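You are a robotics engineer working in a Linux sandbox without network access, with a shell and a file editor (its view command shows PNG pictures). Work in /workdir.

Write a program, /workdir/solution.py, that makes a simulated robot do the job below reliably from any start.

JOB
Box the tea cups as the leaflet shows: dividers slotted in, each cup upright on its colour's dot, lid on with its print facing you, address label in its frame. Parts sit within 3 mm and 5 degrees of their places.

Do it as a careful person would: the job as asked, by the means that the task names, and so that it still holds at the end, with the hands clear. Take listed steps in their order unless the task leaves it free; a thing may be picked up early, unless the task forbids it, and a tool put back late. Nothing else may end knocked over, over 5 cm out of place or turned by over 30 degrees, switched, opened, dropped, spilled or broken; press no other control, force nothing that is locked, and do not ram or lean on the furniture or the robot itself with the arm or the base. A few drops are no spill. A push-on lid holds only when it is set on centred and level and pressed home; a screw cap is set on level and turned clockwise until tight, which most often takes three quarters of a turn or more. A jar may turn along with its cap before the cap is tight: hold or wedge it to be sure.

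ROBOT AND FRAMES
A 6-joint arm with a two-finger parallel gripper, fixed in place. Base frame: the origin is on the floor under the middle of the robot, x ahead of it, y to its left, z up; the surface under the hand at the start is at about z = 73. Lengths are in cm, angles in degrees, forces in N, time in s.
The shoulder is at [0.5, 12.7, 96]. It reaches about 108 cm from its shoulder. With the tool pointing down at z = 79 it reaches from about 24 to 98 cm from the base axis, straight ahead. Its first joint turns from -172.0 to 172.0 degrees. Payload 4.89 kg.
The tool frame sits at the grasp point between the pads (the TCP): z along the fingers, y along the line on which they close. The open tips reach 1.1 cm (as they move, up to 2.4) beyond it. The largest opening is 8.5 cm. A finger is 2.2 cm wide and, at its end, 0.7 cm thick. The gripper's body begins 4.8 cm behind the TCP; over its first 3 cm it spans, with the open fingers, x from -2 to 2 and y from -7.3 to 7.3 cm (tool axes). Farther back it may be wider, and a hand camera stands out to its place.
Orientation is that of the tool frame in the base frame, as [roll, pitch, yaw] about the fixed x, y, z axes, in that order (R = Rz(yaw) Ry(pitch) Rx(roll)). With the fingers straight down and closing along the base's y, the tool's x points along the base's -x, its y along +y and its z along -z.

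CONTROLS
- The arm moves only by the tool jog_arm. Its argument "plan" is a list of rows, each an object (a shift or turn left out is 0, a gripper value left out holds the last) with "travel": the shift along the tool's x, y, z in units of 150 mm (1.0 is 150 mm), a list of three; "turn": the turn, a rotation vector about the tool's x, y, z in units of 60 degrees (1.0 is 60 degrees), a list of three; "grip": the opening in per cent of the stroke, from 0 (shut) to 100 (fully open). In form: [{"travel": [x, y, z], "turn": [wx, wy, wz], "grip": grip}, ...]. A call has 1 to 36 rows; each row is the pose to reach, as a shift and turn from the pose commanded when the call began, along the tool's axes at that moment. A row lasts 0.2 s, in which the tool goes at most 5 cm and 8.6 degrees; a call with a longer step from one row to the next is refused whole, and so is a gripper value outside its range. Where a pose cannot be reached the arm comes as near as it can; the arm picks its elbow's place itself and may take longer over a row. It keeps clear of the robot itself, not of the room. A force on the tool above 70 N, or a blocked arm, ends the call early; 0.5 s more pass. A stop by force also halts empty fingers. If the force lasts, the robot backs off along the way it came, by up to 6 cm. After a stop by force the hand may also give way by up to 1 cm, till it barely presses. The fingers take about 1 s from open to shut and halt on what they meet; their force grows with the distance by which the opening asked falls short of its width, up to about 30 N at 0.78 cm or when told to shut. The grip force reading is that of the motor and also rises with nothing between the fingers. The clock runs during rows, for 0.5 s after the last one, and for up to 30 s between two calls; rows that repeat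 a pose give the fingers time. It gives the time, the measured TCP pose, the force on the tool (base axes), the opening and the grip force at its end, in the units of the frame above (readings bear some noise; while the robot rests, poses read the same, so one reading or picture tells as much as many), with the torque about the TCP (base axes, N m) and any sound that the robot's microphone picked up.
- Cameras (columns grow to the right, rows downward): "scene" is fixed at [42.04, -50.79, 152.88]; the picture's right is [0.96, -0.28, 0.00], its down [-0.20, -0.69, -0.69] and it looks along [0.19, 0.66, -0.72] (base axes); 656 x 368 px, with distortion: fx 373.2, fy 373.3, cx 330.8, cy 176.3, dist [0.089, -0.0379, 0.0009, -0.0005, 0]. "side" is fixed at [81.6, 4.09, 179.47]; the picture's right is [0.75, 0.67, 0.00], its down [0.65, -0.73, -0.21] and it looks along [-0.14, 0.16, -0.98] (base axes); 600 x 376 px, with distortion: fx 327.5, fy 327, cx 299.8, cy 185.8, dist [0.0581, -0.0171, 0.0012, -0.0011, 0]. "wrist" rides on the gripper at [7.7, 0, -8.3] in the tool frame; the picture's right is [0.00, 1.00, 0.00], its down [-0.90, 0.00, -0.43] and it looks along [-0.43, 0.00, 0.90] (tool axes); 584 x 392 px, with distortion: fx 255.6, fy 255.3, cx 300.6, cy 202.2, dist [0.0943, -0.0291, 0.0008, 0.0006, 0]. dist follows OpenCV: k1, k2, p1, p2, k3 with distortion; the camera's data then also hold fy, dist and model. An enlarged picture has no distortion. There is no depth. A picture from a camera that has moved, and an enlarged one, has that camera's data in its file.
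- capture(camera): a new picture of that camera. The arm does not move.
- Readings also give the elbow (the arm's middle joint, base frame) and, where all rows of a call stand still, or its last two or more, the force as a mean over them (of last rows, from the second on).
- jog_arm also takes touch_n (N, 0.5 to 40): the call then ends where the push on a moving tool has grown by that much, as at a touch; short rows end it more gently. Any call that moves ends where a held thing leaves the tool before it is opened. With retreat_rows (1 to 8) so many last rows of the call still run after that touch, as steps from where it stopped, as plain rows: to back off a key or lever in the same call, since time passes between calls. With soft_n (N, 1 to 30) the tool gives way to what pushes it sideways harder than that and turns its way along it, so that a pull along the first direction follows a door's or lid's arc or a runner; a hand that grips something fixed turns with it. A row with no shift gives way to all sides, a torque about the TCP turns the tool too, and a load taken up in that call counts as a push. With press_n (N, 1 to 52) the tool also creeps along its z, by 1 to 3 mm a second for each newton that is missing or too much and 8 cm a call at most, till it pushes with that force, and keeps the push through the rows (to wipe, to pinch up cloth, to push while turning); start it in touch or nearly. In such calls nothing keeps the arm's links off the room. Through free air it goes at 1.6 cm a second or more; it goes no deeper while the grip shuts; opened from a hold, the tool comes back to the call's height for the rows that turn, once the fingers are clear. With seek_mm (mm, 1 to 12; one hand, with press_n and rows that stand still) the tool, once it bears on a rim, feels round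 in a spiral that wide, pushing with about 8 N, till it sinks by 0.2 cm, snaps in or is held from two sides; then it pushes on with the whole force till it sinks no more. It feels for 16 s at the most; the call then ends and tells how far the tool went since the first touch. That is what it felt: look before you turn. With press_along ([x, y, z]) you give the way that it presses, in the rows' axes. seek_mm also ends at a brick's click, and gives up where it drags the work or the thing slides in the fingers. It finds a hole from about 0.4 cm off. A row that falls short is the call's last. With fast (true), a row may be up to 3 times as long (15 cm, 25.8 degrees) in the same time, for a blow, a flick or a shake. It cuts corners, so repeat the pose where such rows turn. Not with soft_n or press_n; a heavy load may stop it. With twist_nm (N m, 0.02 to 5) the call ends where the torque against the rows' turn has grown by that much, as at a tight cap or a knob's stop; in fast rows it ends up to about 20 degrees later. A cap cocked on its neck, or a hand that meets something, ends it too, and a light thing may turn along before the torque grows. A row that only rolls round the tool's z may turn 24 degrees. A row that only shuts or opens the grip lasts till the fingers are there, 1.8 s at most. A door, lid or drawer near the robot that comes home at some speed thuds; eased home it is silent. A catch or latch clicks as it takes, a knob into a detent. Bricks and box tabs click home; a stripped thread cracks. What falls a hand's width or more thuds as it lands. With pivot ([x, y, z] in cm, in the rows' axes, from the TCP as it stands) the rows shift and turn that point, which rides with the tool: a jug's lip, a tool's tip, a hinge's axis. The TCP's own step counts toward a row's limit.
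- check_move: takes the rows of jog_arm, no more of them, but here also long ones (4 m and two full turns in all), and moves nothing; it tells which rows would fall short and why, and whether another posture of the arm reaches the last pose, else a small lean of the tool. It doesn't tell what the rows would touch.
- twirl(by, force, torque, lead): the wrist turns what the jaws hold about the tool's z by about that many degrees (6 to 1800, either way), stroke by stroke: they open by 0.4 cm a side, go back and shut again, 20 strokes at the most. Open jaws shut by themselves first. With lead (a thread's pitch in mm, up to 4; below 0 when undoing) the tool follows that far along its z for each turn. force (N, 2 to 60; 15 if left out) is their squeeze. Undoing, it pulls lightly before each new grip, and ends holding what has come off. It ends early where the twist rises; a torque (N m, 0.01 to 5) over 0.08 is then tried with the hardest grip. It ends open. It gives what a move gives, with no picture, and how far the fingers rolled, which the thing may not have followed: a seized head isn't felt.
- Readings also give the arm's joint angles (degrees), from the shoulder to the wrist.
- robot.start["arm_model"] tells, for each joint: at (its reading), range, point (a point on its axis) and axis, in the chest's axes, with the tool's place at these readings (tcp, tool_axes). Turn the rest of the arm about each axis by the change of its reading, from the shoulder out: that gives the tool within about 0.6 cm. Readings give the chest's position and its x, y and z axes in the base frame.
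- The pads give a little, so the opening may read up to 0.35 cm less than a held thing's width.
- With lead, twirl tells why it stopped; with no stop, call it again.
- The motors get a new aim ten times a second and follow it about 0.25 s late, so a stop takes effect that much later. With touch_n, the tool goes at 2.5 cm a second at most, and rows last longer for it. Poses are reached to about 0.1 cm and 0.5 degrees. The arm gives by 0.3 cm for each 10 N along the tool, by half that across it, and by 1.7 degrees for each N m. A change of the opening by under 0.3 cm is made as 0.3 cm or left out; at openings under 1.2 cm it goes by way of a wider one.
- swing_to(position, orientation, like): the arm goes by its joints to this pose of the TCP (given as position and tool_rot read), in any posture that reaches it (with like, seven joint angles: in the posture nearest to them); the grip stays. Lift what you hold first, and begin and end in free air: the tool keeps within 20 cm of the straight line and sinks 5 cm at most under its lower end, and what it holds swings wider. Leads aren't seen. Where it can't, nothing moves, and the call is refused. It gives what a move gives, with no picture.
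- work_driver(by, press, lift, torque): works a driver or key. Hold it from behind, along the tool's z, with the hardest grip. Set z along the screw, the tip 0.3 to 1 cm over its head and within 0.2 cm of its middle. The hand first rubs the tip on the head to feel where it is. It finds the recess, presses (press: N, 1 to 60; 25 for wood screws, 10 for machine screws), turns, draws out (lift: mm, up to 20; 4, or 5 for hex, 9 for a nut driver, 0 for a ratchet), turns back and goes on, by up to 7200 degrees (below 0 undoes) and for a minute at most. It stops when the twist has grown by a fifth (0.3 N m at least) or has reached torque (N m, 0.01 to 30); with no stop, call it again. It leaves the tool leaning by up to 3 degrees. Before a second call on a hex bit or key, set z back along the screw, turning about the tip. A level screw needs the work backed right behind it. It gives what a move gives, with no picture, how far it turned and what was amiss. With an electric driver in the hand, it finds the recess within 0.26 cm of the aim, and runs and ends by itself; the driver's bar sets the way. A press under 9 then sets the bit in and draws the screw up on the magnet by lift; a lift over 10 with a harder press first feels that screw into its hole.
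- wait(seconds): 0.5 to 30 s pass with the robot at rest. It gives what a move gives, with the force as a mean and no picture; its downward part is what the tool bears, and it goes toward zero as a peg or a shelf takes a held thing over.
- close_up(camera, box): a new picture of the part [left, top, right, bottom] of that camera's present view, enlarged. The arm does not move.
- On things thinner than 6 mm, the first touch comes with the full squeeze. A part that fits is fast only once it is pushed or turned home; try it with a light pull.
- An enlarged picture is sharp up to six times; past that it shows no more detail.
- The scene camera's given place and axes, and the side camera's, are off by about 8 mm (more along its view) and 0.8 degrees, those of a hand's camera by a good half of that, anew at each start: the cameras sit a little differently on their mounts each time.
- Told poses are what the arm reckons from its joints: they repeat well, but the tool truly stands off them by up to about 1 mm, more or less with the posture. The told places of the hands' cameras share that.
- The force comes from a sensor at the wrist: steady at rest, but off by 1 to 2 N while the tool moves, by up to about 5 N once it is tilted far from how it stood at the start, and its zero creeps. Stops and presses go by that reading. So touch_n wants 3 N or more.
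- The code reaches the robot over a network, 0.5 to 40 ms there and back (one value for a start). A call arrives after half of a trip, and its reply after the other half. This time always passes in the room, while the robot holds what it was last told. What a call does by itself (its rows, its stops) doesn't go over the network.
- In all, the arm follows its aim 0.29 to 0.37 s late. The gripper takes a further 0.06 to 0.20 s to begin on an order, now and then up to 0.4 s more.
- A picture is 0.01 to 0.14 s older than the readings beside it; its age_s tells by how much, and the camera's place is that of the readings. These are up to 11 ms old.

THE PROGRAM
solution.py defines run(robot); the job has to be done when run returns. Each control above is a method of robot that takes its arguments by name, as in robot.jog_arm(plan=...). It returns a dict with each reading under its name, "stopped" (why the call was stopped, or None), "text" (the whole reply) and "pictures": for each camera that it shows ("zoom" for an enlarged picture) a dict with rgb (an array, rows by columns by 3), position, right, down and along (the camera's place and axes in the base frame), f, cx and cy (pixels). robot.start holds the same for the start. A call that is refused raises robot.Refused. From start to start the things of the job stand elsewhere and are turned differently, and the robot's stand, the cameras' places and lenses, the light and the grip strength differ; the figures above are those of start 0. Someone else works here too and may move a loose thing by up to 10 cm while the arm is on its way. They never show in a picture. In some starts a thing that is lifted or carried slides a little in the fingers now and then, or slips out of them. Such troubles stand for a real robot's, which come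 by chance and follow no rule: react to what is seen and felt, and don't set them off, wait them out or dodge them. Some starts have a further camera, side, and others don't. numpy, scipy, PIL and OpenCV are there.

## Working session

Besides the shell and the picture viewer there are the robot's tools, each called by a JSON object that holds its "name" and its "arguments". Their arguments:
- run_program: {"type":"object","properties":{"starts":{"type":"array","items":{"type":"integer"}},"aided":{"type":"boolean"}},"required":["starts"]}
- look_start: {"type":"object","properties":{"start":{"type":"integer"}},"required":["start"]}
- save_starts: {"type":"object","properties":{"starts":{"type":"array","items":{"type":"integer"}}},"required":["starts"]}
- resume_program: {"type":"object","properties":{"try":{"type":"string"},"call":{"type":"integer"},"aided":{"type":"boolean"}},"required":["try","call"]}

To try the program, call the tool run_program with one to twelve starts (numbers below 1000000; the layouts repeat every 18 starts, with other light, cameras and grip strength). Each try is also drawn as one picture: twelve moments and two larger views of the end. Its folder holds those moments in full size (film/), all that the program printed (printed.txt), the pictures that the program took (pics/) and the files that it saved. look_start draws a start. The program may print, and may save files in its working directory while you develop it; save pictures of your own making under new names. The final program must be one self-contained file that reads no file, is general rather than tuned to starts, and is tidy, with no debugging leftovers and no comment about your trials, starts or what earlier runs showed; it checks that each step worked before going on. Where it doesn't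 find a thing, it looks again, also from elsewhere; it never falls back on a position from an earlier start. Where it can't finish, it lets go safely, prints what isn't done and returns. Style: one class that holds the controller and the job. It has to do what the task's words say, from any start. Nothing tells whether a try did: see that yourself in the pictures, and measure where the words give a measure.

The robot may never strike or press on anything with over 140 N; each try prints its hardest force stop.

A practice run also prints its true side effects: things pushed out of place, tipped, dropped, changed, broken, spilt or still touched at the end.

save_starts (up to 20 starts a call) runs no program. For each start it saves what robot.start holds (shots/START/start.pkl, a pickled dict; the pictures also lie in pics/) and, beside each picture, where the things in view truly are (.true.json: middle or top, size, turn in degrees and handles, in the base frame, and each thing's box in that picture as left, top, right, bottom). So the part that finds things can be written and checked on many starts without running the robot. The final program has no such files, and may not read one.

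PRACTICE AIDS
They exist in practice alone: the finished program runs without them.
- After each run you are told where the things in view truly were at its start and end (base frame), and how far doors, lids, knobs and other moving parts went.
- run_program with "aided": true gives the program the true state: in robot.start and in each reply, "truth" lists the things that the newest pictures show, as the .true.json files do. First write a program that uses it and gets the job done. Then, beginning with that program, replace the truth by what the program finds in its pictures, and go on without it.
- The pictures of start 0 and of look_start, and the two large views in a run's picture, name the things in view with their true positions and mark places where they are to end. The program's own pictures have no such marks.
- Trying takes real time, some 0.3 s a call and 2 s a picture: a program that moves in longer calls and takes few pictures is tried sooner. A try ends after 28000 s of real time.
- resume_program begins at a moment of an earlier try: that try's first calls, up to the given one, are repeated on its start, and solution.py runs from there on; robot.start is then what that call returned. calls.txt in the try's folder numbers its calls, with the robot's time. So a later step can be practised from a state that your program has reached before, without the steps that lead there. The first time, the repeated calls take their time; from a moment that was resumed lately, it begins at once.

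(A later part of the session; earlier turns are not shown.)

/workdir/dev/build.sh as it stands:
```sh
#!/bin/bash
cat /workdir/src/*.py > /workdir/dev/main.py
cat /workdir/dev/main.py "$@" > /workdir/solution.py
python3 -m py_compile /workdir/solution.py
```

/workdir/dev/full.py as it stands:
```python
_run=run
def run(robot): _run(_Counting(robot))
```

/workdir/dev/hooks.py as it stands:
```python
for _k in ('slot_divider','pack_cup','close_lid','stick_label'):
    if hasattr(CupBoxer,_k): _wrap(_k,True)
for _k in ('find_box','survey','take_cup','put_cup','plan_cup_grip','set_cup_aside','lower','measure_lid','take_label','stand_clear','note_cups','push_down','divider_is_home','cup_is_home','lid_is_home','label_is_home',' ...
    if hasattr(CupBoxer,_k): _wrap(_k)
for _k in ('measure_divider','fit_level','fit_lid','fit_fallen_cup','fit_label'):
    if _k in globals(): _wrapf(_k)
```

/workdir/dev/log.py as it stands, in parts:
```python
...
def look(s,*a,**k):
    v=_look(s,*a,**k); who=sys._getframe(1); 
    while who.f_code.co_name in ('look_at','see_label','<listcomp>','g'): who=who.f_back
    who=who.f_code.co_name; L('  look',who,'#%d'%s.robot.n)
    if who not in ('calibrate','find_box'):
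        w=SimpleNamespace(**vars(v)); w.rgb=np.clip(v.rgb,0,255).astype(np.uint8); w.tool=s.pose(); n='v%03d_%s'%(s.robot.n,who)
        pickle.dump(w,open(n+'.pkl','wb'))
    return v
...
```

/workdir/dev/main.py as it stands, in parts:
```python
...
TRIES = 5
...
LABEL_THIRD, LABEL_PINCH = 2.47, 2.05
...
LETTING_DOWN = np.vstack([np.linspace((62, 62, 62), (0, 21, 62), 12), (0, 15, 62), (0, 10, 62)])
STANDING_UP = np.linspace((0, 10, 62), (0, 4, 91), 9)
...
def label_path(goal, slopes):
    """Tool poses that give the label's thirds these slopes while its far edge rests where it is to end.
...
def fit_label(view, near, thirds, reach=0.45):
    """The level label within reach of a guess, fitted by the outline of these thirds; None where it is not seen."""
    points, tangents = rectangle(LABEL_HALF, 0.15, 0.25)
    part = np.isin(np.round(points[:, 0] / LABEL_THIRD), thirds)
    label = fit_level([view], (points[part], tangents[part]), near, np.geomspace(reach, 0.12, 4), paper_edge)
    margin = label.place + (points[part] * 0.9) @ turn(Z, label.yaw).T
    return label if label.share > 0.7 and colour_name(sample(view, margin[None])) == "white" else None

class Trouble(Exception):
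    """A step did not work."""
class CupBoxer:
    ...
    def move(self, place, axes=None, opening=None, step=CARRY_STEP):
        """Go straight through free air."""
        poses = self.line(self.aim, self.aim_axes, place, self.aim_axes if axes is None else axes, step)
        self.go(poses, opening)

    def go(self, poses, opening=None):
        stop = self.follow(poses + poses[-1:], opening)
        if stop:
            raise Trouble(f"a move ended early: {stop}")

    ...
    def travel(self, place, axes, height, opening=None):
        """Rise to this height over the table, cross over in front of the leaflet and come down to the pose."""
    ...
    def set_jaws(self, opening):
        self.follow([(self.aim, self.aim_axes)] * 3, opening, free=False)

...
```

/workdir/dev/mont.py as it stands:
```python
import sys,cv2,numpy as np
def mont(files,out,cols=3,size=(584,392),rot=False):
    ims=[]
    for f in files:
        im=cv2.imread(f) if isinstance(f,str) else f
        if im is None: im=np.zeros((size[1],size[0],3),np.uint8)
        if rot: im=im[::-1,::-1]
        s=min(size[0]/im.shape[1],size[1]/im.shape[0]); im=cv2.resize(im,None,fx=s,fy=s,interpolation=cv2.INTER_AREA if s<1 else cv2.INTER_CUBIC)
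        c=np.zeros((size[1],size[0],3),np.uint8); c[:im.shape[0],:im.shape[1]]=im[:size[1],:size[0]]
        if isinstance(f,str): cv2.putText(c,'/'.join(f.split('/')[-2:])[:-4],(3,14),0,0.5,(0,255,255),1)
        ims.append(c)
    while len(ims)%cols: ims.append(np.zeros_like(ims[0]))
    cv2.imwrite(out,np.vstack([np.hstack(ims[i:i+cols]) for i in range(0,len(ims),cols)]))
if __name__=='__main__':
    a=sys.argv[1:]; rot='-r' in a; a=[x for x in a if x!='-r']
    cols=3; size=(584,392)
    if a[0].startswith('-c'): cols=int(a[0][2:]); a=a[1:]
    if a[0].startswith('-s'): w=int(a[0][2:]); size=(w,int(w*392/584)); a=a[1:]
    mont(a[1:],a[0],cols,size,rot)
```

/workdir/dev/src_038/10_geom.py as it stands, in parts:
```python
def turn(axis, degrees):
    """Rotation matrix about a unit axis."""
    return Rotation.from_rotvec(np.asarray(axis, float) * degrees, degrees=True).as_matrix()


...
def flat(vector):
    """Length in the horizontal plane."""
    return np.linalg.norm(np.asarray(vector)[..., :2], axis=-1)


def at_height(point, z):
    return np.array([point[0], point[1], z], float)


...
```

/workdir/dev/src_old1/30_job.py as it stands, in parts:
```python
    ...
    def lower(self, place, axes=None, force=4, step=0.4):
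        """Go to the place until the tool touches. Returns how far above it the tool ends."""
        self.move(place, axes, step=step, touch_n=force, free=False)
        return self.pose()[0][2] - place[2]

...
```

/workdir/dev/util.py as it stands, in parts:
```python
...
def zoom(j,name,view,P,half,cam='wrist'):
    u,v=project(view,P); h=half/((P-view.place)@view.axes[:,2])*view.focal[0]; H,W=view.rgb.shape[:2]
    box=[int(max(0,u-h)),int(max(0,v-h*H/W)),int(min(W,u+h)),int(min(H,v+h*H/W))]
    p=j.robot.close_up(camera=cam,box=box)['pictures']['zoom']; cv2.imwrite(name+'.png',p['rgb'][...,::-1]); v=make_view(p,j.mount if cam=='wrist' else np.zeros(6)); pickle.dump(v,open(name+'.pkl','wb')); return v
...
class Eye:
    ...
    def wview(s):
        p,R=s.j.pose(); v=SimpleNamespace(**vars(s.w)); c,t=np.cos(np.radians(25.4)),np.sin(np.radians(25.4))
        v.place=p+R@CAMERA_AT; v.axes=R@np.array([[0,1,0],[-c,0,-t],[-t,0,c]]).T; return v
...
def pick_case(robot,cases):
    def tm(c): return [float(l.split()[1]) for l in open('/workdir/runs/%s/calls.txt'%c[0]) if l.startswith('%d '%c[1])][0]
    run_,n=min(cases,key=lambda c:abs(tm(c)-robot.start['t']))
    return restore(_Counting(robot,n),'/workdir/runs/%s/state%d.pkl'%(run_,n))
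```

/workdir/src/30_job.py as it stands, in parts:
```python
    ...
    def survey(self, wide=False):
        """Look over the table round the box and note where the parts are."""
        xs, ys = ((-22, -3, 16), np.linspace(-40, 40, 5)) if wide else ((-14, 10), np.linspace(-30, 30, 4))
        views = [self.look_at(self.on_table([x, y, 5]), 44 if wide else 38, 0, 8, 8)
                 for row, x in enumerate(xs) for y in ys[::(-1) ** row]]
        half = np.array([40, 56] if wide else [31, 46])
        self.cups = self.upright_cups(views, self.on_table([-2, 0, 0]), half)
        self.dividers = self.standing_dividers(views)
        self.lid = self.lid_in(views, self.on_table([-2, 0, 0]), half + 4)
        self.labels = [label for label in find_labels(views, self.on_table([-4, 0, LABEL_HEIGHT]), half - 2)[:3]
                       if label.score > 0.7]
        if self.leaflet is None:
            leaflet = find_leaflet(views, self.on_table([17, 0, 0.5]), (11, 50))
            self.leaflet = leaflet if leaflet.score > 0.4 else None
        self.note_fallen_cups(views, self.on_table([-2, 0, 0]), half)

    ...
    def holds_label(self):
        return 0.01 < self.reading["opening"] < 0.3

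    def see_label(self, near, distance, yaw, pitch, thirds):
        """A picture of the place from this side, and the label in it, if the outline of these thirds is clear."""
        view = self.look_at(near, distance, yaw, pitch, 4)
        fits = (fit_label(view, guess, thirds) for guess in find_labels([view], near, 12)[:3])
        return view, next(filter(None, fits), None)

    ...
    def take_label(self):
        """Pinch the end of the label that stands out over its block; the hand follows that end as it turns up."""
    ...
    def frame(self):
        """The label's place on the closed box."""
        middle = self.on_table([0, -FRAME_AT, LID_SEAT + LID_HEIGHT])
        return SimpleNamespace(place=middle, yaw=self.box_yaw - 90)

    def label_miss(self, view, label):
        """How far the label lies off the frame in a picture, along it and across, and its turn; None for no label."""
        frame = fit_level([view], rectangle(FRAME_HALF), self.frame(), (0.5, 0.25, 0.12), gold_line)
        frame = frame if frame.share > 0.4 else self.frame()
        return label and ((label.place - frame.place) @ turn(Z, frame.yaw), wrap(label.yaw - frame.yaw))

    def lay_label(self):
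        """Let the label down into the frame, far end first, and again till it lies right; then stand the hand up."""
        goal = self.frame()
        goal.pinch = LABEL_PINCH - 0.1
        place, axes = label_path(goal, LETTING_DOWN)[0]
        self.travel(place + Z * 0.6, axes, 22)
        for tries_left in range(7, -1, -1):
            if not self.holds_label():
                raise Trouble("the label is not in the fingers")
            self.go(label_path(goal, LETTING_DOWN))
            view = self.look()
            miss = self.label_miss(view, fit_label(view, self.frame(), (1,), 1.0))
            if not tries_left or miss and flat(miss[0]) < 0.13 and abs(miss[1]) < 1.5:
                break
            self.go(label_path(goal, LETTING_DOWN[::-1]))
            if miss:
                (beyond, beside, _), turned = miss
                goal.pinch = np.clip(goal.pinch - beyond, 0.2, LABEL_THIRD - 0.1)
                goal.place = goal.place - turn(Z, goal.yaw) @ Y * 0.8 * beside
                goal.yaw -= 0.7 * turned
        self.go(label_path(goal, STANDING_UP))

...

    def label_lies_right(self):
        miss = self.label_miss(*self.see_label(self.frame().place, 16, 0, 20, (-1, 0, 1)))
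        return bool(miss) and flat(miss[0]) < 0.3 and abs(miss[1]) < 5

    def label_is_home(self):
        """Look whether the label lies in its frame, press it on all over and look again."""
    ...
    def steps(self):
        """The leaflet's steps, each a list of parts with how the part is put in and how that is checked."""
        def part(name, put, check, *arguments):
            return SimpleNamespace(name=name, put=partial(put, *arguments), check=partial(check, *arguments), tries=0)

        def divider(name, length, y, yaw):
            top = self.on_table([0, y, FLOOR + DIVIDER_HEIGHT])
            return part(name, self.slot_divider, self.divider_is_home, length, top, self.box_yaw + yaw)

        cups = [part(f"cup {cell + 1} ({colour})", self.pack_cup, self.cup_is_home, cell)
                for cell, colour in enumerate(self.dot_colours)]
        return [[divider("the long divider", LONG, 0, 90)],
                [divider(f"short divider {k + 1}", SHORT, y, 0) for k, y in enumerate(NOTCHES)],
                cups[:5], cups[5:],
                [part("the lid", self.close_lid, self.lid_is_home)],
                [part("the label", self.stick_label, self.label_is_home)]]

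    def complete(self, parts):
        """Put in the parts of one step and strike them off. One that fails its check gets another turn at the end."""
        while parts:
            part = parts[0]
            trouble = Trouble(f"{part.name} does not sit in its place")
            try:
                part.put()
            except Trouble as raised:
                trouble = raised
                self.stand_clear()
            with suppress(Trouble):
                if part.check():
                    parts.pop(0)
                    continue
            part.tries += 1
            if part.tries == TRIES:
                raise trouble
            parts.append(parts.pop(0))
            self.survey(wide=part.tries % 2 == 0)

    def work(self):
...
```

View /workdir/v/m.png

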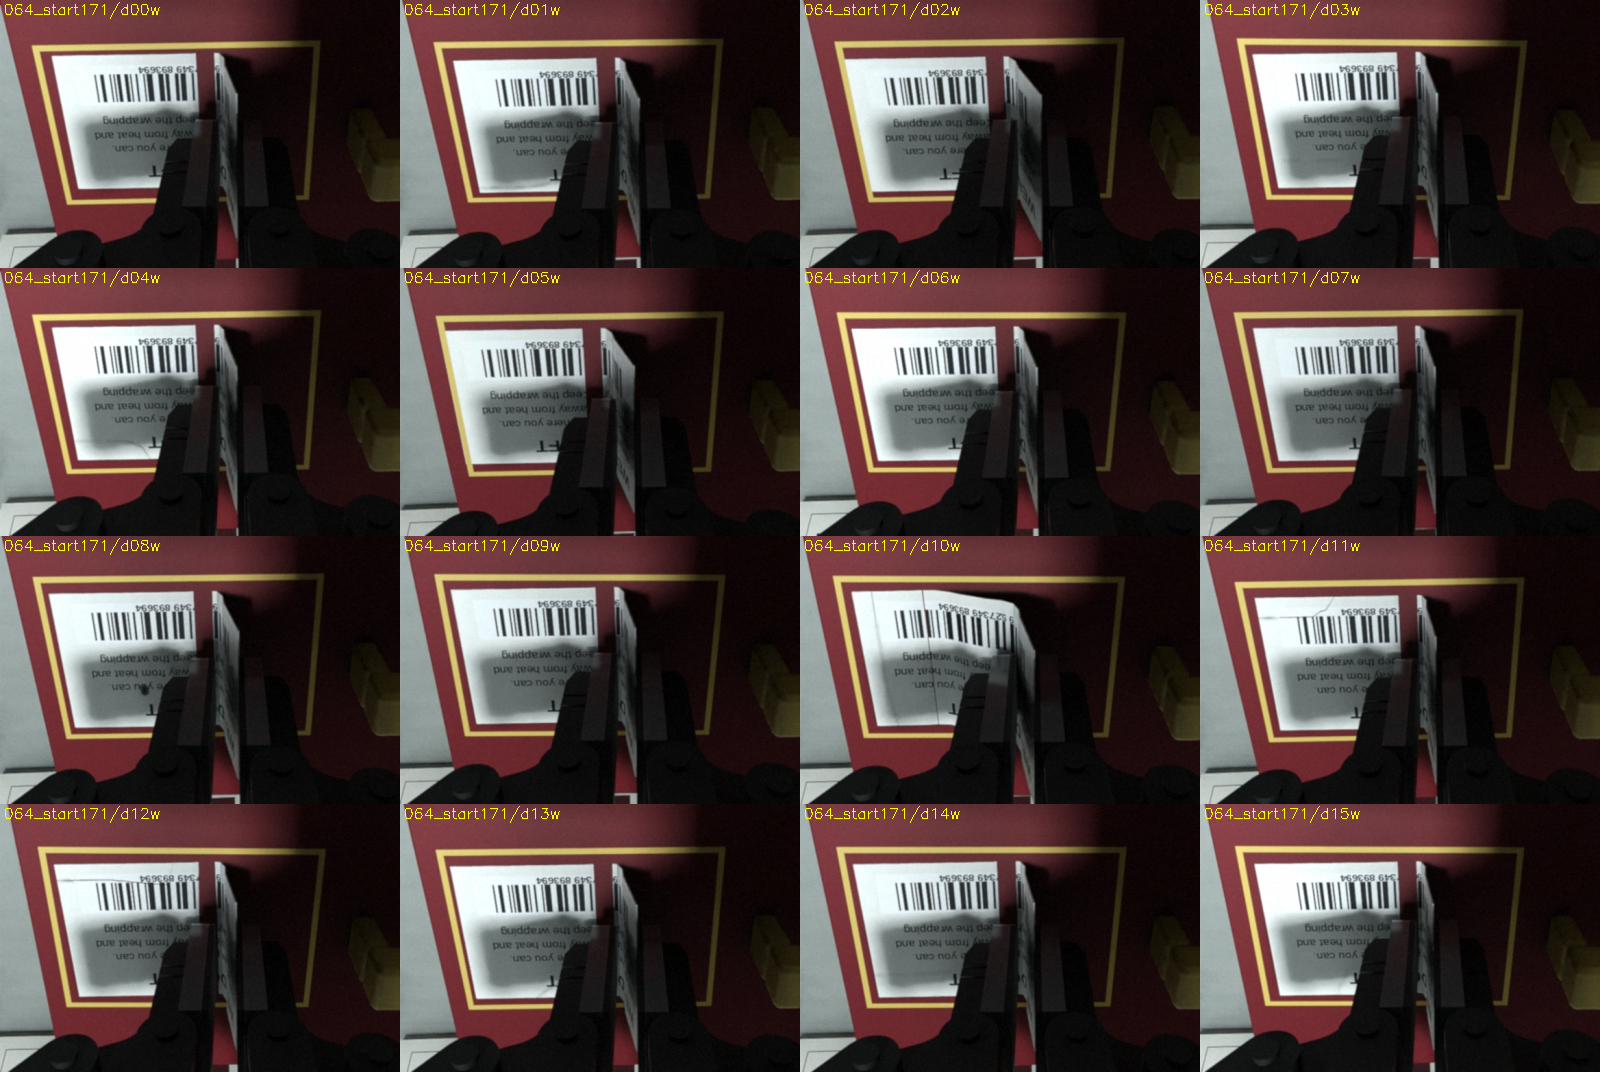

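```bash
cd /workdir && grep -n -B14 -A6 "#425 t" runs/060_start167/log.txt | cut -c1-220; grep -n "def find_labels" -A32 src/12_fit.py; ls dev/*.py
```

```text
865-  look survey #420
866-    #421 t 901.8 7  [74.54, 45.52, 111.38] [-179.9, 1.8, 179.9] F [-1.2, -0.7, -0.2] M [0.09, -0.17, 0.02] o 8.5 0.1 
867-  look survey #422
868-    #423 t 905.1 8  [66.56, 64.93, 108.56] [-179.9, 17.0, -179.9] F [-1.5, -1.7, 0.9] M [0.23, -0.17, 0.09] o 8.5 0.1 
869-  look survey #424
870-  = fit_fallen_cup None
871-   < {place=[66.99, 3.71, 77.43] yaw=90.00 length=10.30 score=0.47}
872-   < {place=[75.51, 3.83, 77.43] yaw=90.00 length=10.30 score=0.46}
873-   < {place=[67.51, 27.24, 81.05] yaw=270.00 score=1.13 axes=R[0.0, 0.0, -90.0]}
874-   < {place=[99.36, -23.41, 76.47] yaw=268.00 score=0.74}
875-   < {place=[79.32, 26.18, 73.45] yaw=1.00 score=0.77}
876-> stick_label #424
877-> take_label #424
878-> measure_label #424
879:    #425 t 942.4 36  [96.39, -23.07, 91.03] [179.9, 10.5, -180.0] F [-1.9, -1.4, 0.6] M [0.2, -0.23, 0.06] o 8.5 0.1 stopped in row 33: the force on the tool passed its limit at 70 N (the readings are from after the 
880-!! measure_label a move ended early: stopped in row 33: the force on the tool passed its limit at 70 N (the readings are from after the stop); the commanded pose is now the measured one
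881-!! take_label a move ended early: stopped in row 33: the force on the tool passed its limit at 70 N (the readings are from after the stop); the commanded pose is now the measured one
882-!! stick_label a move ended early: stopped in row 33: the force on the tool passed its limit at 70 N (the readings are from after the stop); the commanded pose is now the measured one
883-> stand_clear #425
884-    #426 t 943.5 2  [96.38, -23.07, 90.98] [179.9, 10.3, -180.0] F [-3.01, -1.21, 0.34] M [0.17, -0.33, 0.07] o 8.5 0.0 
885-> label_is_home #426
197:def find_labels(views, centre, half):
198-    """Places where a label may lie at the centre's height, the clearest first; the yaw is the way its text reads."""
199-    grid = level_grid(centre, half, 0.15)
200-
201-    def paper(rgb):
202-        logs = light(rgb.min(-1))
203-        sheet = ndimage.grey_closing(logs, 7)
204-        return np.clip((logs - ndimage.minimum_filter(sheet, 9)) / 0.12, 0, 1) * (saturation(rgb) < 0.2)
205-
206-    def ink(rgb):
207-        logs = light(rgb.max(-1))
208-        return np.clip((ndimage.grey_closing(logs, 7) - logs) / 0.2, 0, 1)
209-
210-    def margin(along, across):
211-        beyond = outside(along, across, LABEL_HALF)
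212-        return mean_over((beyond < -0.08) * (beyond > -0.4)) - mean_over((beyond > 0.1) * (beyond < 0.45))
213-
214-    def barcode(along, across):
215-        return mean_over(outside(along, across + 1.4, (2.5, 0.45)) < 0) - mean_over(np.abs(outside(along, across, LABEL_HALF)) < 0.3)
216-
217-    score, yaw = match(grid, 5.2, range(0, 360, 4), (blend(views, grid, paper), margin), (blend(views, grid, ink), barcode))
218-    return [SimpleNamespace(place=grid[index], yaw=yaw[index], score=score[index]) for index in peaks(score, 0.3, 60)]
219-
220-
221-def find_leaflet(views, centre, half):
222-    """The middle of the leaflet's lower edge, which lies at the centre's height, and the way it leans back."""
223-    grid = level_grid(centre, half, 0.25)
224-
225-    def brighter(rgb):
226-        return np.clip(ndimage.gaussian_filter(light(rgb.min(-1)), 1, order=(1, 0)) / 0.06, -1, 1)
227-
228-    def foot(along, across):
229-        strip, past = np.exp(-(along / 0.3) ** 2), np.abs(across) - LEAFLET_WIDTH / 2
dev/ba.py
dev/base.py
dev/cam.py
dev/collect.py
dev/common.py
dev/d1.py
dev/data.py
dev/dv.py
dev/e1.py
dev/e2.py
dev/e3.py
dev/e4.py
dev/e5.py
dev/ev.py
dev/ev2.py
dev/full.py
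dev/h1.py
dev/h2.py
dev/h3.py
dev/h4.py
dev/h5.py
dev/h6.py
dev/hooks.py
dev/l1.py
dev/l2.py
dev/l3.py
dev/l4.py
dev/l5.py
dev/l6.py
dev/l7.py
dev/l8.py
dev/l9.py
dev/lid.py
dev/log.py
dev/ls.py
dev/m2.py
dev/m3.py
dev/m4.py
dev/m5.py
dev/m6.py
dev/main.py
dev/meas.py
dev/mont.py
dev/pk.py
dev/sh.py
dev/si.py
dev/t1.py
dev/t10.py
dev/t11.py
dev/t2.py
dev/t3.py
dev/t4.py
dev/t5.py
dev/t6.py
dev/t7.py
dev/t8.py
dev/t9.py
dev/util.py
```

```bash
cd /workdir && cp -r src dev/src_060 && python3 - <<'EOF'
p='src/30_job.py'; s=open(p).read()
a=s.index('    def lay_label(self):'); b=s.index('    def label_lies_right(self):')
s=s[:a]+'''    def laid_label_miss(self):
        """The same for the label under the hand, judged by its far third."""
        view = self.look()
        return self.label_miss(view, fit_label(view, self.frame(), (1,), 1.0))

    def lay_label(self, goal):
        """Let the label down into the frame, far end first, and again till it lies right; then stand the hand up."""
        for tries_left in range(7, -1, -1):
            if not self.holds_label():
                raise Trouble("the label is not in the fingers")
            self.go(label_path(goal, LETTING_DOWN))
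            miss = self.laid_label_miss()
            if not tries_left or within(miss, 0.13, 1.5):
                break
            self.go(label_path(goal, LETTING_DOWN[::-1]))
            if miss:
                (beyond, beside, _), turned = miss
                goal.pinch = np.clip(goal.pinch - beyond, 0.2, LABEL_THIRD - 0.1)
                goal.place = goal.place - turn(Z, goal.yaw) @ Y * 0.8 * beside
                goal.yaw -= 0.7 * turned
        self.go(label_path(goal, STANDING_UP))

    def peel_label(self, goal):
        """Pinch the near third that stands between the fingers again, and lift the label off the lid."""
        goal.pinch = LABEL_PINCH
        self.move(label_path(goal, STANDING_UP)[-1][0], step=0.2)
        self.set_jaws(0)
        self.go(label_path(goal, np.vstack([LETTING_DOWN, STANDING_UP])[::-1]))

    def leave_label(self):
        """Open the jaws bit by bit as the hand draws back, so that the near third sinks behind the front finger."""
        start = self.aim + Z * 0.3
        for opening in (1.1, 1.6, 2.1, 2.6):
            self.move(start + self.box_axes @ Y * (opening / 2 - 0.55), opening=opening, step=0.2)
        self.move(self.aim + Z * 2, step=0.15)
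        self.move(self.aim + Z * 4)

    def stick_label(self):
        """Lay the held label in its frame and press it on with the front fingertip; again if it shifts under that."""
        goal = self.frame()
        goal.pinch = LABEL_PINCH - 0.1
        place, axes = label_path(goal, LETTING_DOWN)[0]
        self.travel(place + Z * 0.6, axes, 22)
        for tries_left in range(5, -1, -1):
            self.lay_label(goal)
            self.set_jaws(0.6)
            self.lower(self.aim - Z * 2.4, 8, 0.2)
            if not tries_left or within(self.laid_label_miss(), 0.18, 2.5):
                break
            self.peel_label(goal)
        self.leave_label()

'''+s[b:]
s=s.replace('''        miss = self.label_miss(*self.see_label(self.frame().place, 16, 0, 20, (-1, 0, 1)))
        return bool(miss) and flat(miss[0]) < 0.3 and abs(miss[1]) < 5
''','''        return within(self.label_miss(*self.see_label(self.frame().place, 16, 0, 20, (-1, 0, 1))), 0.3, 5)
''')
s=s.replace('''        def part(name, put, check, *arguments):
            return SimpleNamespace(name=name, put=partial(put, *arguments), check=partial(check, *arguments), tries=0)
''','''        def part(name, put, check, *arguments, tries=TRIES):
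            return SimpleNamespace(name=name, put=partial(put, *arguments), check=partial(check, *arguments),
                                   tries=tries)
''')
s=s.replace('''                [part("the label", self.stick_label, self.label_is_home)]]
''','''                [part("taking the label", self.take_label, self.holds_label)],
                [part("sticking the label on", self.stick_label, self.label_is_home, tries=1)]]
''')
s=s.replace('''            trouble = Trouble(f"{part.name} does not sit in its place")
''','''            trouble = Trouble(f"{part.name} did not come out right")
''')
s=s.replace('''            part.tries += 1
            if part.tries == TRIES:
                raise trouble
            parts.append(parts.pop(0))
            self.survey(wide=part.tries % 2 == 0)
''','''            part.tries -= 1
            if not part.tries:
                raise trouble
            parts.append(parts.pop(0))
            self.survey(wide=part.tries % 2 == 1)
''')
s=s.replace("if label.score > 0.7]","if label.score > 0.8]")
open(p,'w').write(s)
p='src/10_geom.py'; s=open(p).read()
s=s.replace('''def at_height(point, z):''','''def within(miss, distance, degrees):
    """Whether a miss, a shift with a turn, is known and no greater than this."""
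    return bool(miss) and flat(miss[0]) < distance and abs(miss[1]) < degrees


def at_height(point, z):''')
open(p,'w').write(s)
p='dev/hooks.py'; s=open(p).read()
s=s.replace("'close_lid','stick_label'):","'close_lid','take_label','stick_label'):").replace("'measure_lid','take_label',","'measure_lid','peel_label',")
open(p,'w').write(s)
EOF
cat dev/ls.py
cat > dev/l10.py <<'EOF'
CASES=[('060_start187',298),('060_start167',345),('060_start157',310),('060_start171',371)]
def run(robot):
    j=pick_case(robot,CASES)
    e=Eye(j)
    P=j.frame().place+[0,1.5,0.7]
    def m(tag):
        miss=j.laid_label_miss()
        print(tag,miss and (miss[0][:2].round(2).tolist(),round(float(miss[1]),1)),j.reading['opening'],j.reading['position'],j.reading.get('mean force',j.reading['ft_force']))
        zoom(j,tag+'w',e.wview(),P,6)
    def leave():
        m('a')
        start = j.aim + Z * 0.3
        for opening in (1.1, 1.6, 2.1, 2.6):
            j.move(start + j.box_axes @ Y * (opening / 2 - 0.55), opening=opening, step=0.2); m('b%.1f'%opening)
        j.move(j.aim + Z * 1, step=0.15); m('c')
        j.move(j.aim + Z * 1, step=0.15); m('d')
        j.move(j.aim + Z * 4); m('e')
    j.leave_label=leave
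    j.take_label()
    j.stick_label()
    print(j.label_is_home())
EOF
dev/build.sh dev/log.py dev/util.py dev/l10.py
```

```text
import re,glob,sys
for p in sys.argv[1:]:
  for f in sorted(glob.glob('/workdir/runs/%s*/log.txt'%p)):
    out=[];on=False
    for l in open(f):
        if l.startswith('> stick_label'): on=True; out.append('||')
        if not on: continue
        if l.startswith('> lay_label'): out.append('LAY'+l.split()[2])
        if l.startswith('< label_miss'): out.append(re.sub(r'[\[\] ]+',' ',l[13:].strip()).replace(', 0.0 ',' ').replace(',','').strip()+';')
        if l.startswith('  look label_lies_right'): out.append('on:')
        if l.startswith('< lower') and not any('home' in o for o in out[-1:]): out.append('low'+l.split()[2])
        if l.startswith('> label_is_home'): out.append('home')
        if l.startswith('< label_is_home'): out.append(l.split()[2])
    s=' '.join(out); s=re.sub(r'(home.*?)((low\S+ ){6})',r'\1',s)
    print(f.split('/')[3],s[:330])
```

{"name": "resume_program", "arguments": {"try": "060_start171", "call": 371}}

```text
start 171: the program crashed; ended at 803 s after 2 calls; force stops 0; side effects: cb lid is still touched; picture: runs/065_start171/film.png
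truly, at the start (base frame, cm): long divider middle [55.0, 23.0, 75.5], turned -90.0 degrees; short divider middle [67.5, -7.0, 75.5], turned -90.0 degrees; short divider middle [72.0, -7.0, 75.5], turned -90.0 degrees; short divider middle [76.5, -7.0, 75.5], turned -90.0 degrees; short divider middle [81.0, -7.0, 75.5], turned -90.0 degrees; blue tea cup middle [60.3, 38.1, 76.1], turned -29.0 degrees; green tea cup middle [70.0, 45.4, 76.1], turned -101.0 degrees; yellow tea cup middle [50.2, 51.5, 76.1], turned -130.0 degrees; red tea cup middle [48.7, 42.9, 76.1], turned 105.0 degrees; white tea cup middle [78.1, 48.7, 76.1], turned 99.0 degrees; yellow tea cup middle [78.5, 39.0, 76.1], turned 132.0 degrees; red tea cup middle [64.3, 55.8, 76.1], turned 40.0 degrees; white tea cup middle [94.4, 47.0, 76.1], turned 145.0 degrees; blue tea cup middle [61.7, 28.9, 76.1], turned -38.0 degrees; green tea cup middle [62.8, 47.0, 76.1], turned 101.0 degrees; gift box lid middle [56.1, -6.4, 77.8], turned -94.0 degrees
truly, at the end (base frame, cm): gift box lid middle [72.6, 17.0, 79.0], turned -90.0 degrees; white address label middle [76.0, -18.2, 76.5], turned 0.0 degrees; gift box middle [72.6, 17.0, 75.6], turned -90.0 degrees; cup set leaflet middle [93.8, 17.9, 86.3], turned -88.0 degrees; grooved post middle [53.5, -29.0, 79.5], turned -90.0 degrees
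Traceback (most recent call last):
  File "solution.py", line 1615, in run
    j.take_label()
    ~~~~~~~~~~~~^^
  File "solution.py", line 1533, in g
    if save: pickle.dump({k:v for k,v in vars(s).items() if k not in ('robot','views')},open('state%d.pkl'%s.robot.n,'wb'))
             ~~~~~~~~~~~^^^^^^^^^^^^^^^^^^^^^^^^^^^^^^^^^^^^^^^^^^^^^^^^^^^^^^^^^^^^^^^^^^^^^^^^^^^^^^^^^^^^^^^^^^^^^^^^^^^
AttributeError: Can't get local object 'run.<locals>.leave'
```

```bash
cd /workdir && d=$(ls -d runs/* | tail -1); python3 dev/mont.py -c4 -s400 v/m.png $d/[a-e]*w.png; grep "< label_miss\|> peel" $d/log.txt
```

```text
[ WARN:0@0.006] global loadsave.cpp:275 findDecoder imread_('runs/065_start171/[a-e]*w.png'): can't open/read file: check file path/integrity
```

View /workdir/v/m.png

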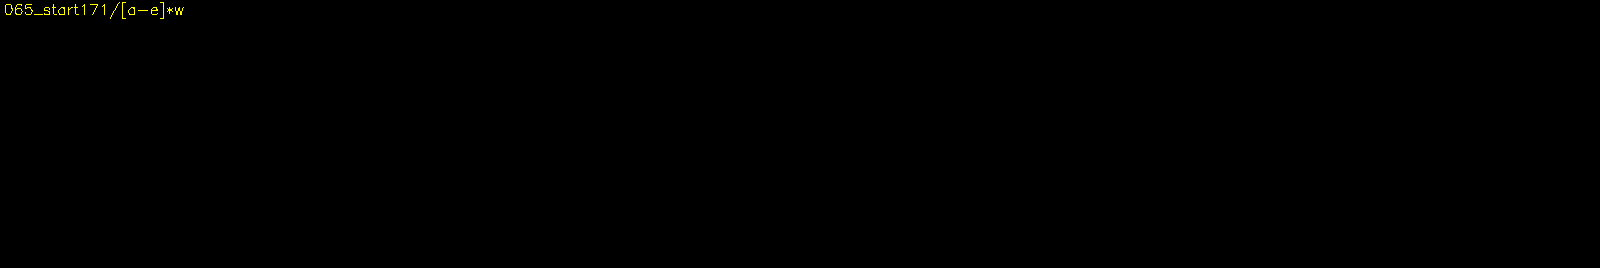

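```bash
cd /workdir && sed -i 's/    j.leave_label=leave/    CupBoxer.leave_label=lambda s: leave()/' dev/l10.py && dev/build.sh dev/log.py dev/util.py dev/l10.py
```

```text
(no output)
```

{"name": "resume_program", "arguments": {"try": "060_start171", "call": 371}}

```text
start 171: the program ran to its end; ended at 886 s after 59 calls; force stops 0; side effects: none; picture: runs/066_start171/film.png
truly, at the start (base frame, cm): long divider middle [55.0, 23.0, 75.5], turned -90.0 degrees; short divider middle [67.5, -7.0, 75.5], turned -90.0 degrees; short divider middle [72.0, -7.0, 75.5], turned -90.0 degrees; short divider middle [76.5, -7.0, 75.5], turned -90.0 degrees; short divider middle [81.0, -7.0, 75.5], turned -90.0 degrees; blue tea cup middle [60.3, 38.1, 76.1], turned -29.0 degrees; green tea cup middle [70.0, 45.4, 76.1], turned -101.0 degrees; yellow tea cup middle [50.2, 51.5, 76.1], turned -130.0 degrees; red tea cup middle [48.7, 42.9, 76.1], turned 105.0 degrees; white tea cup middle [78.1, 48.7, 76.1], turned 99.0 degrees; yellow tea cup middle [78.5, 39.0, 76.1], turned 132.0 degrees; red tea cup middle [64.3, 55.8, 76.1], turned 40.0 degrees; white tea cup middle [94.4, 47.0, 76.1], turned 145.0 degrees; blue tea cup middle [61.7, 28.9, 76.1], turned -38.0 degrees; green tea cup middle [62.8, 47.0, 76.1], turned 101.0 degrees; gift box lid middle [56.1, -6.4, 77.8], turned -94.0 degrees
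truly, at the end (base frame, cm): gift box lid middle [72.6, 17.1, 79.0], turned -90.0 degrees; white address label middle [72.5, 8.7, 81.0], turned -90.0 degrees; gift box middle [72.6, 17.0, 75.6], turned -90.0 degrees; cup set leaflet middle [93.8, 17.9, 86.3], turned -88.0 degrees; grooved post middle [53.5, -29.0, 79.5], turned -90.0 degrees
a ([-0.04, -0.15], 0.4) 0.5 [72.5, 9.75, 83.43] [0.3, 0.5, 1.1]
b1.1 ([-0.03, -0.13], -0.0) 1.12 [72.5, 9.76, 83.71] [0.1, 0.5, -0.1]
b1.6 ([-0.03, -0.13], 0.1) 1.58 [72.53, 10.01, 83.71] [0.0, 0.2, 0.4]
b2.1 ([-0.05, -0.14], 0.4) 2.12 [72.55, 10.24, 83.7] [-0.2, 0.7, -0.1]
b2.6 ([-0.04, -0.13], 0.1) 2.63 [72.52, 10.5, 83.73] [0.3, 0.4, -0.2]
c ([-0.03, -0.12], -0.2) 2.63 [72.52, 10.49, 84.72] [0.4, 0.6, -0.6]
d ([-0.02, -0.13], -0.1) 2.63 [72.52, 10.48, 85.71] [0.3, 0.1, -0.2]
e ([-0.01, -0.11], -0.2) 2.63 [72.5, 10.48, 89.74] [-0.1, 0.8, -0.5]
True
```

```bash
cd /workdir && d=$(ls -d runs/* | tail -1); python3 dev/mont.py -c4 -s400 v/m.png $d/[a-e]*w.png; grep "< label_miss\|> peel" $d/log.txt
```

```text
< label_miss [[-0.03, -0.05, 0.0] -1.28]
< label_miss [[-0.04, -0.14, 0.0] 0.34]
< label_miss [[-0.04, -0.15, 0.0] 0.37]
< label_miss [[-0.03, -0.13, 0.0] -0.02]
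< label_miss [[-0.03, -0.13, 0.0] 0.05]
< label_miss [[-0.05, -0.14, 0.0] 0.41]
< label_miss [[-0.04, -0.13, 0.0] 0.05]
< label_miss [[-0.03, -0.12, 0.0] -0.16]
< label_miss [[-0.02, -0.13, 0.0] -0.09]
< label_miss [[-0.01, -0.11, 0.0] -0.17]
< label_miss [[-0.05, -0.1, 0.0] 0.02]
< label_miss [[-0.05, -0.09, 0.0] -0.06]
```

View /workdir/v/m.png

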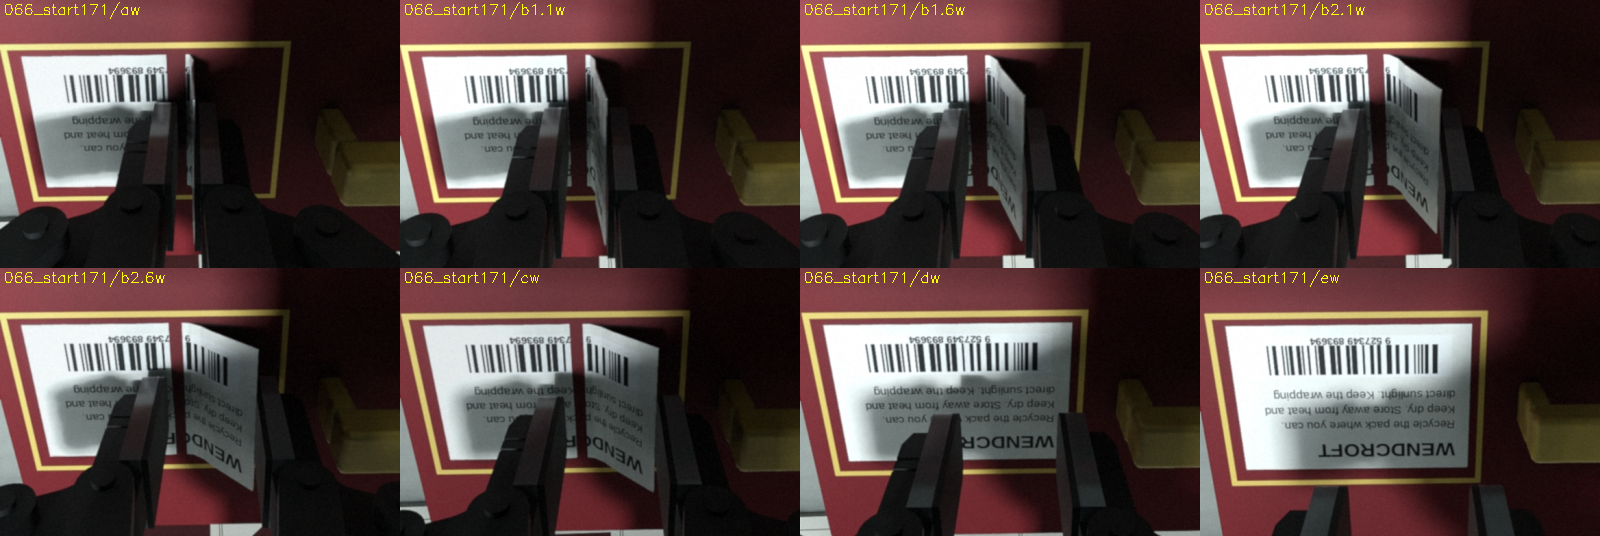

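```bash
cd /workdir && dev/build.sh dev/log.py dev/full.py
```

```text
(no output)
```

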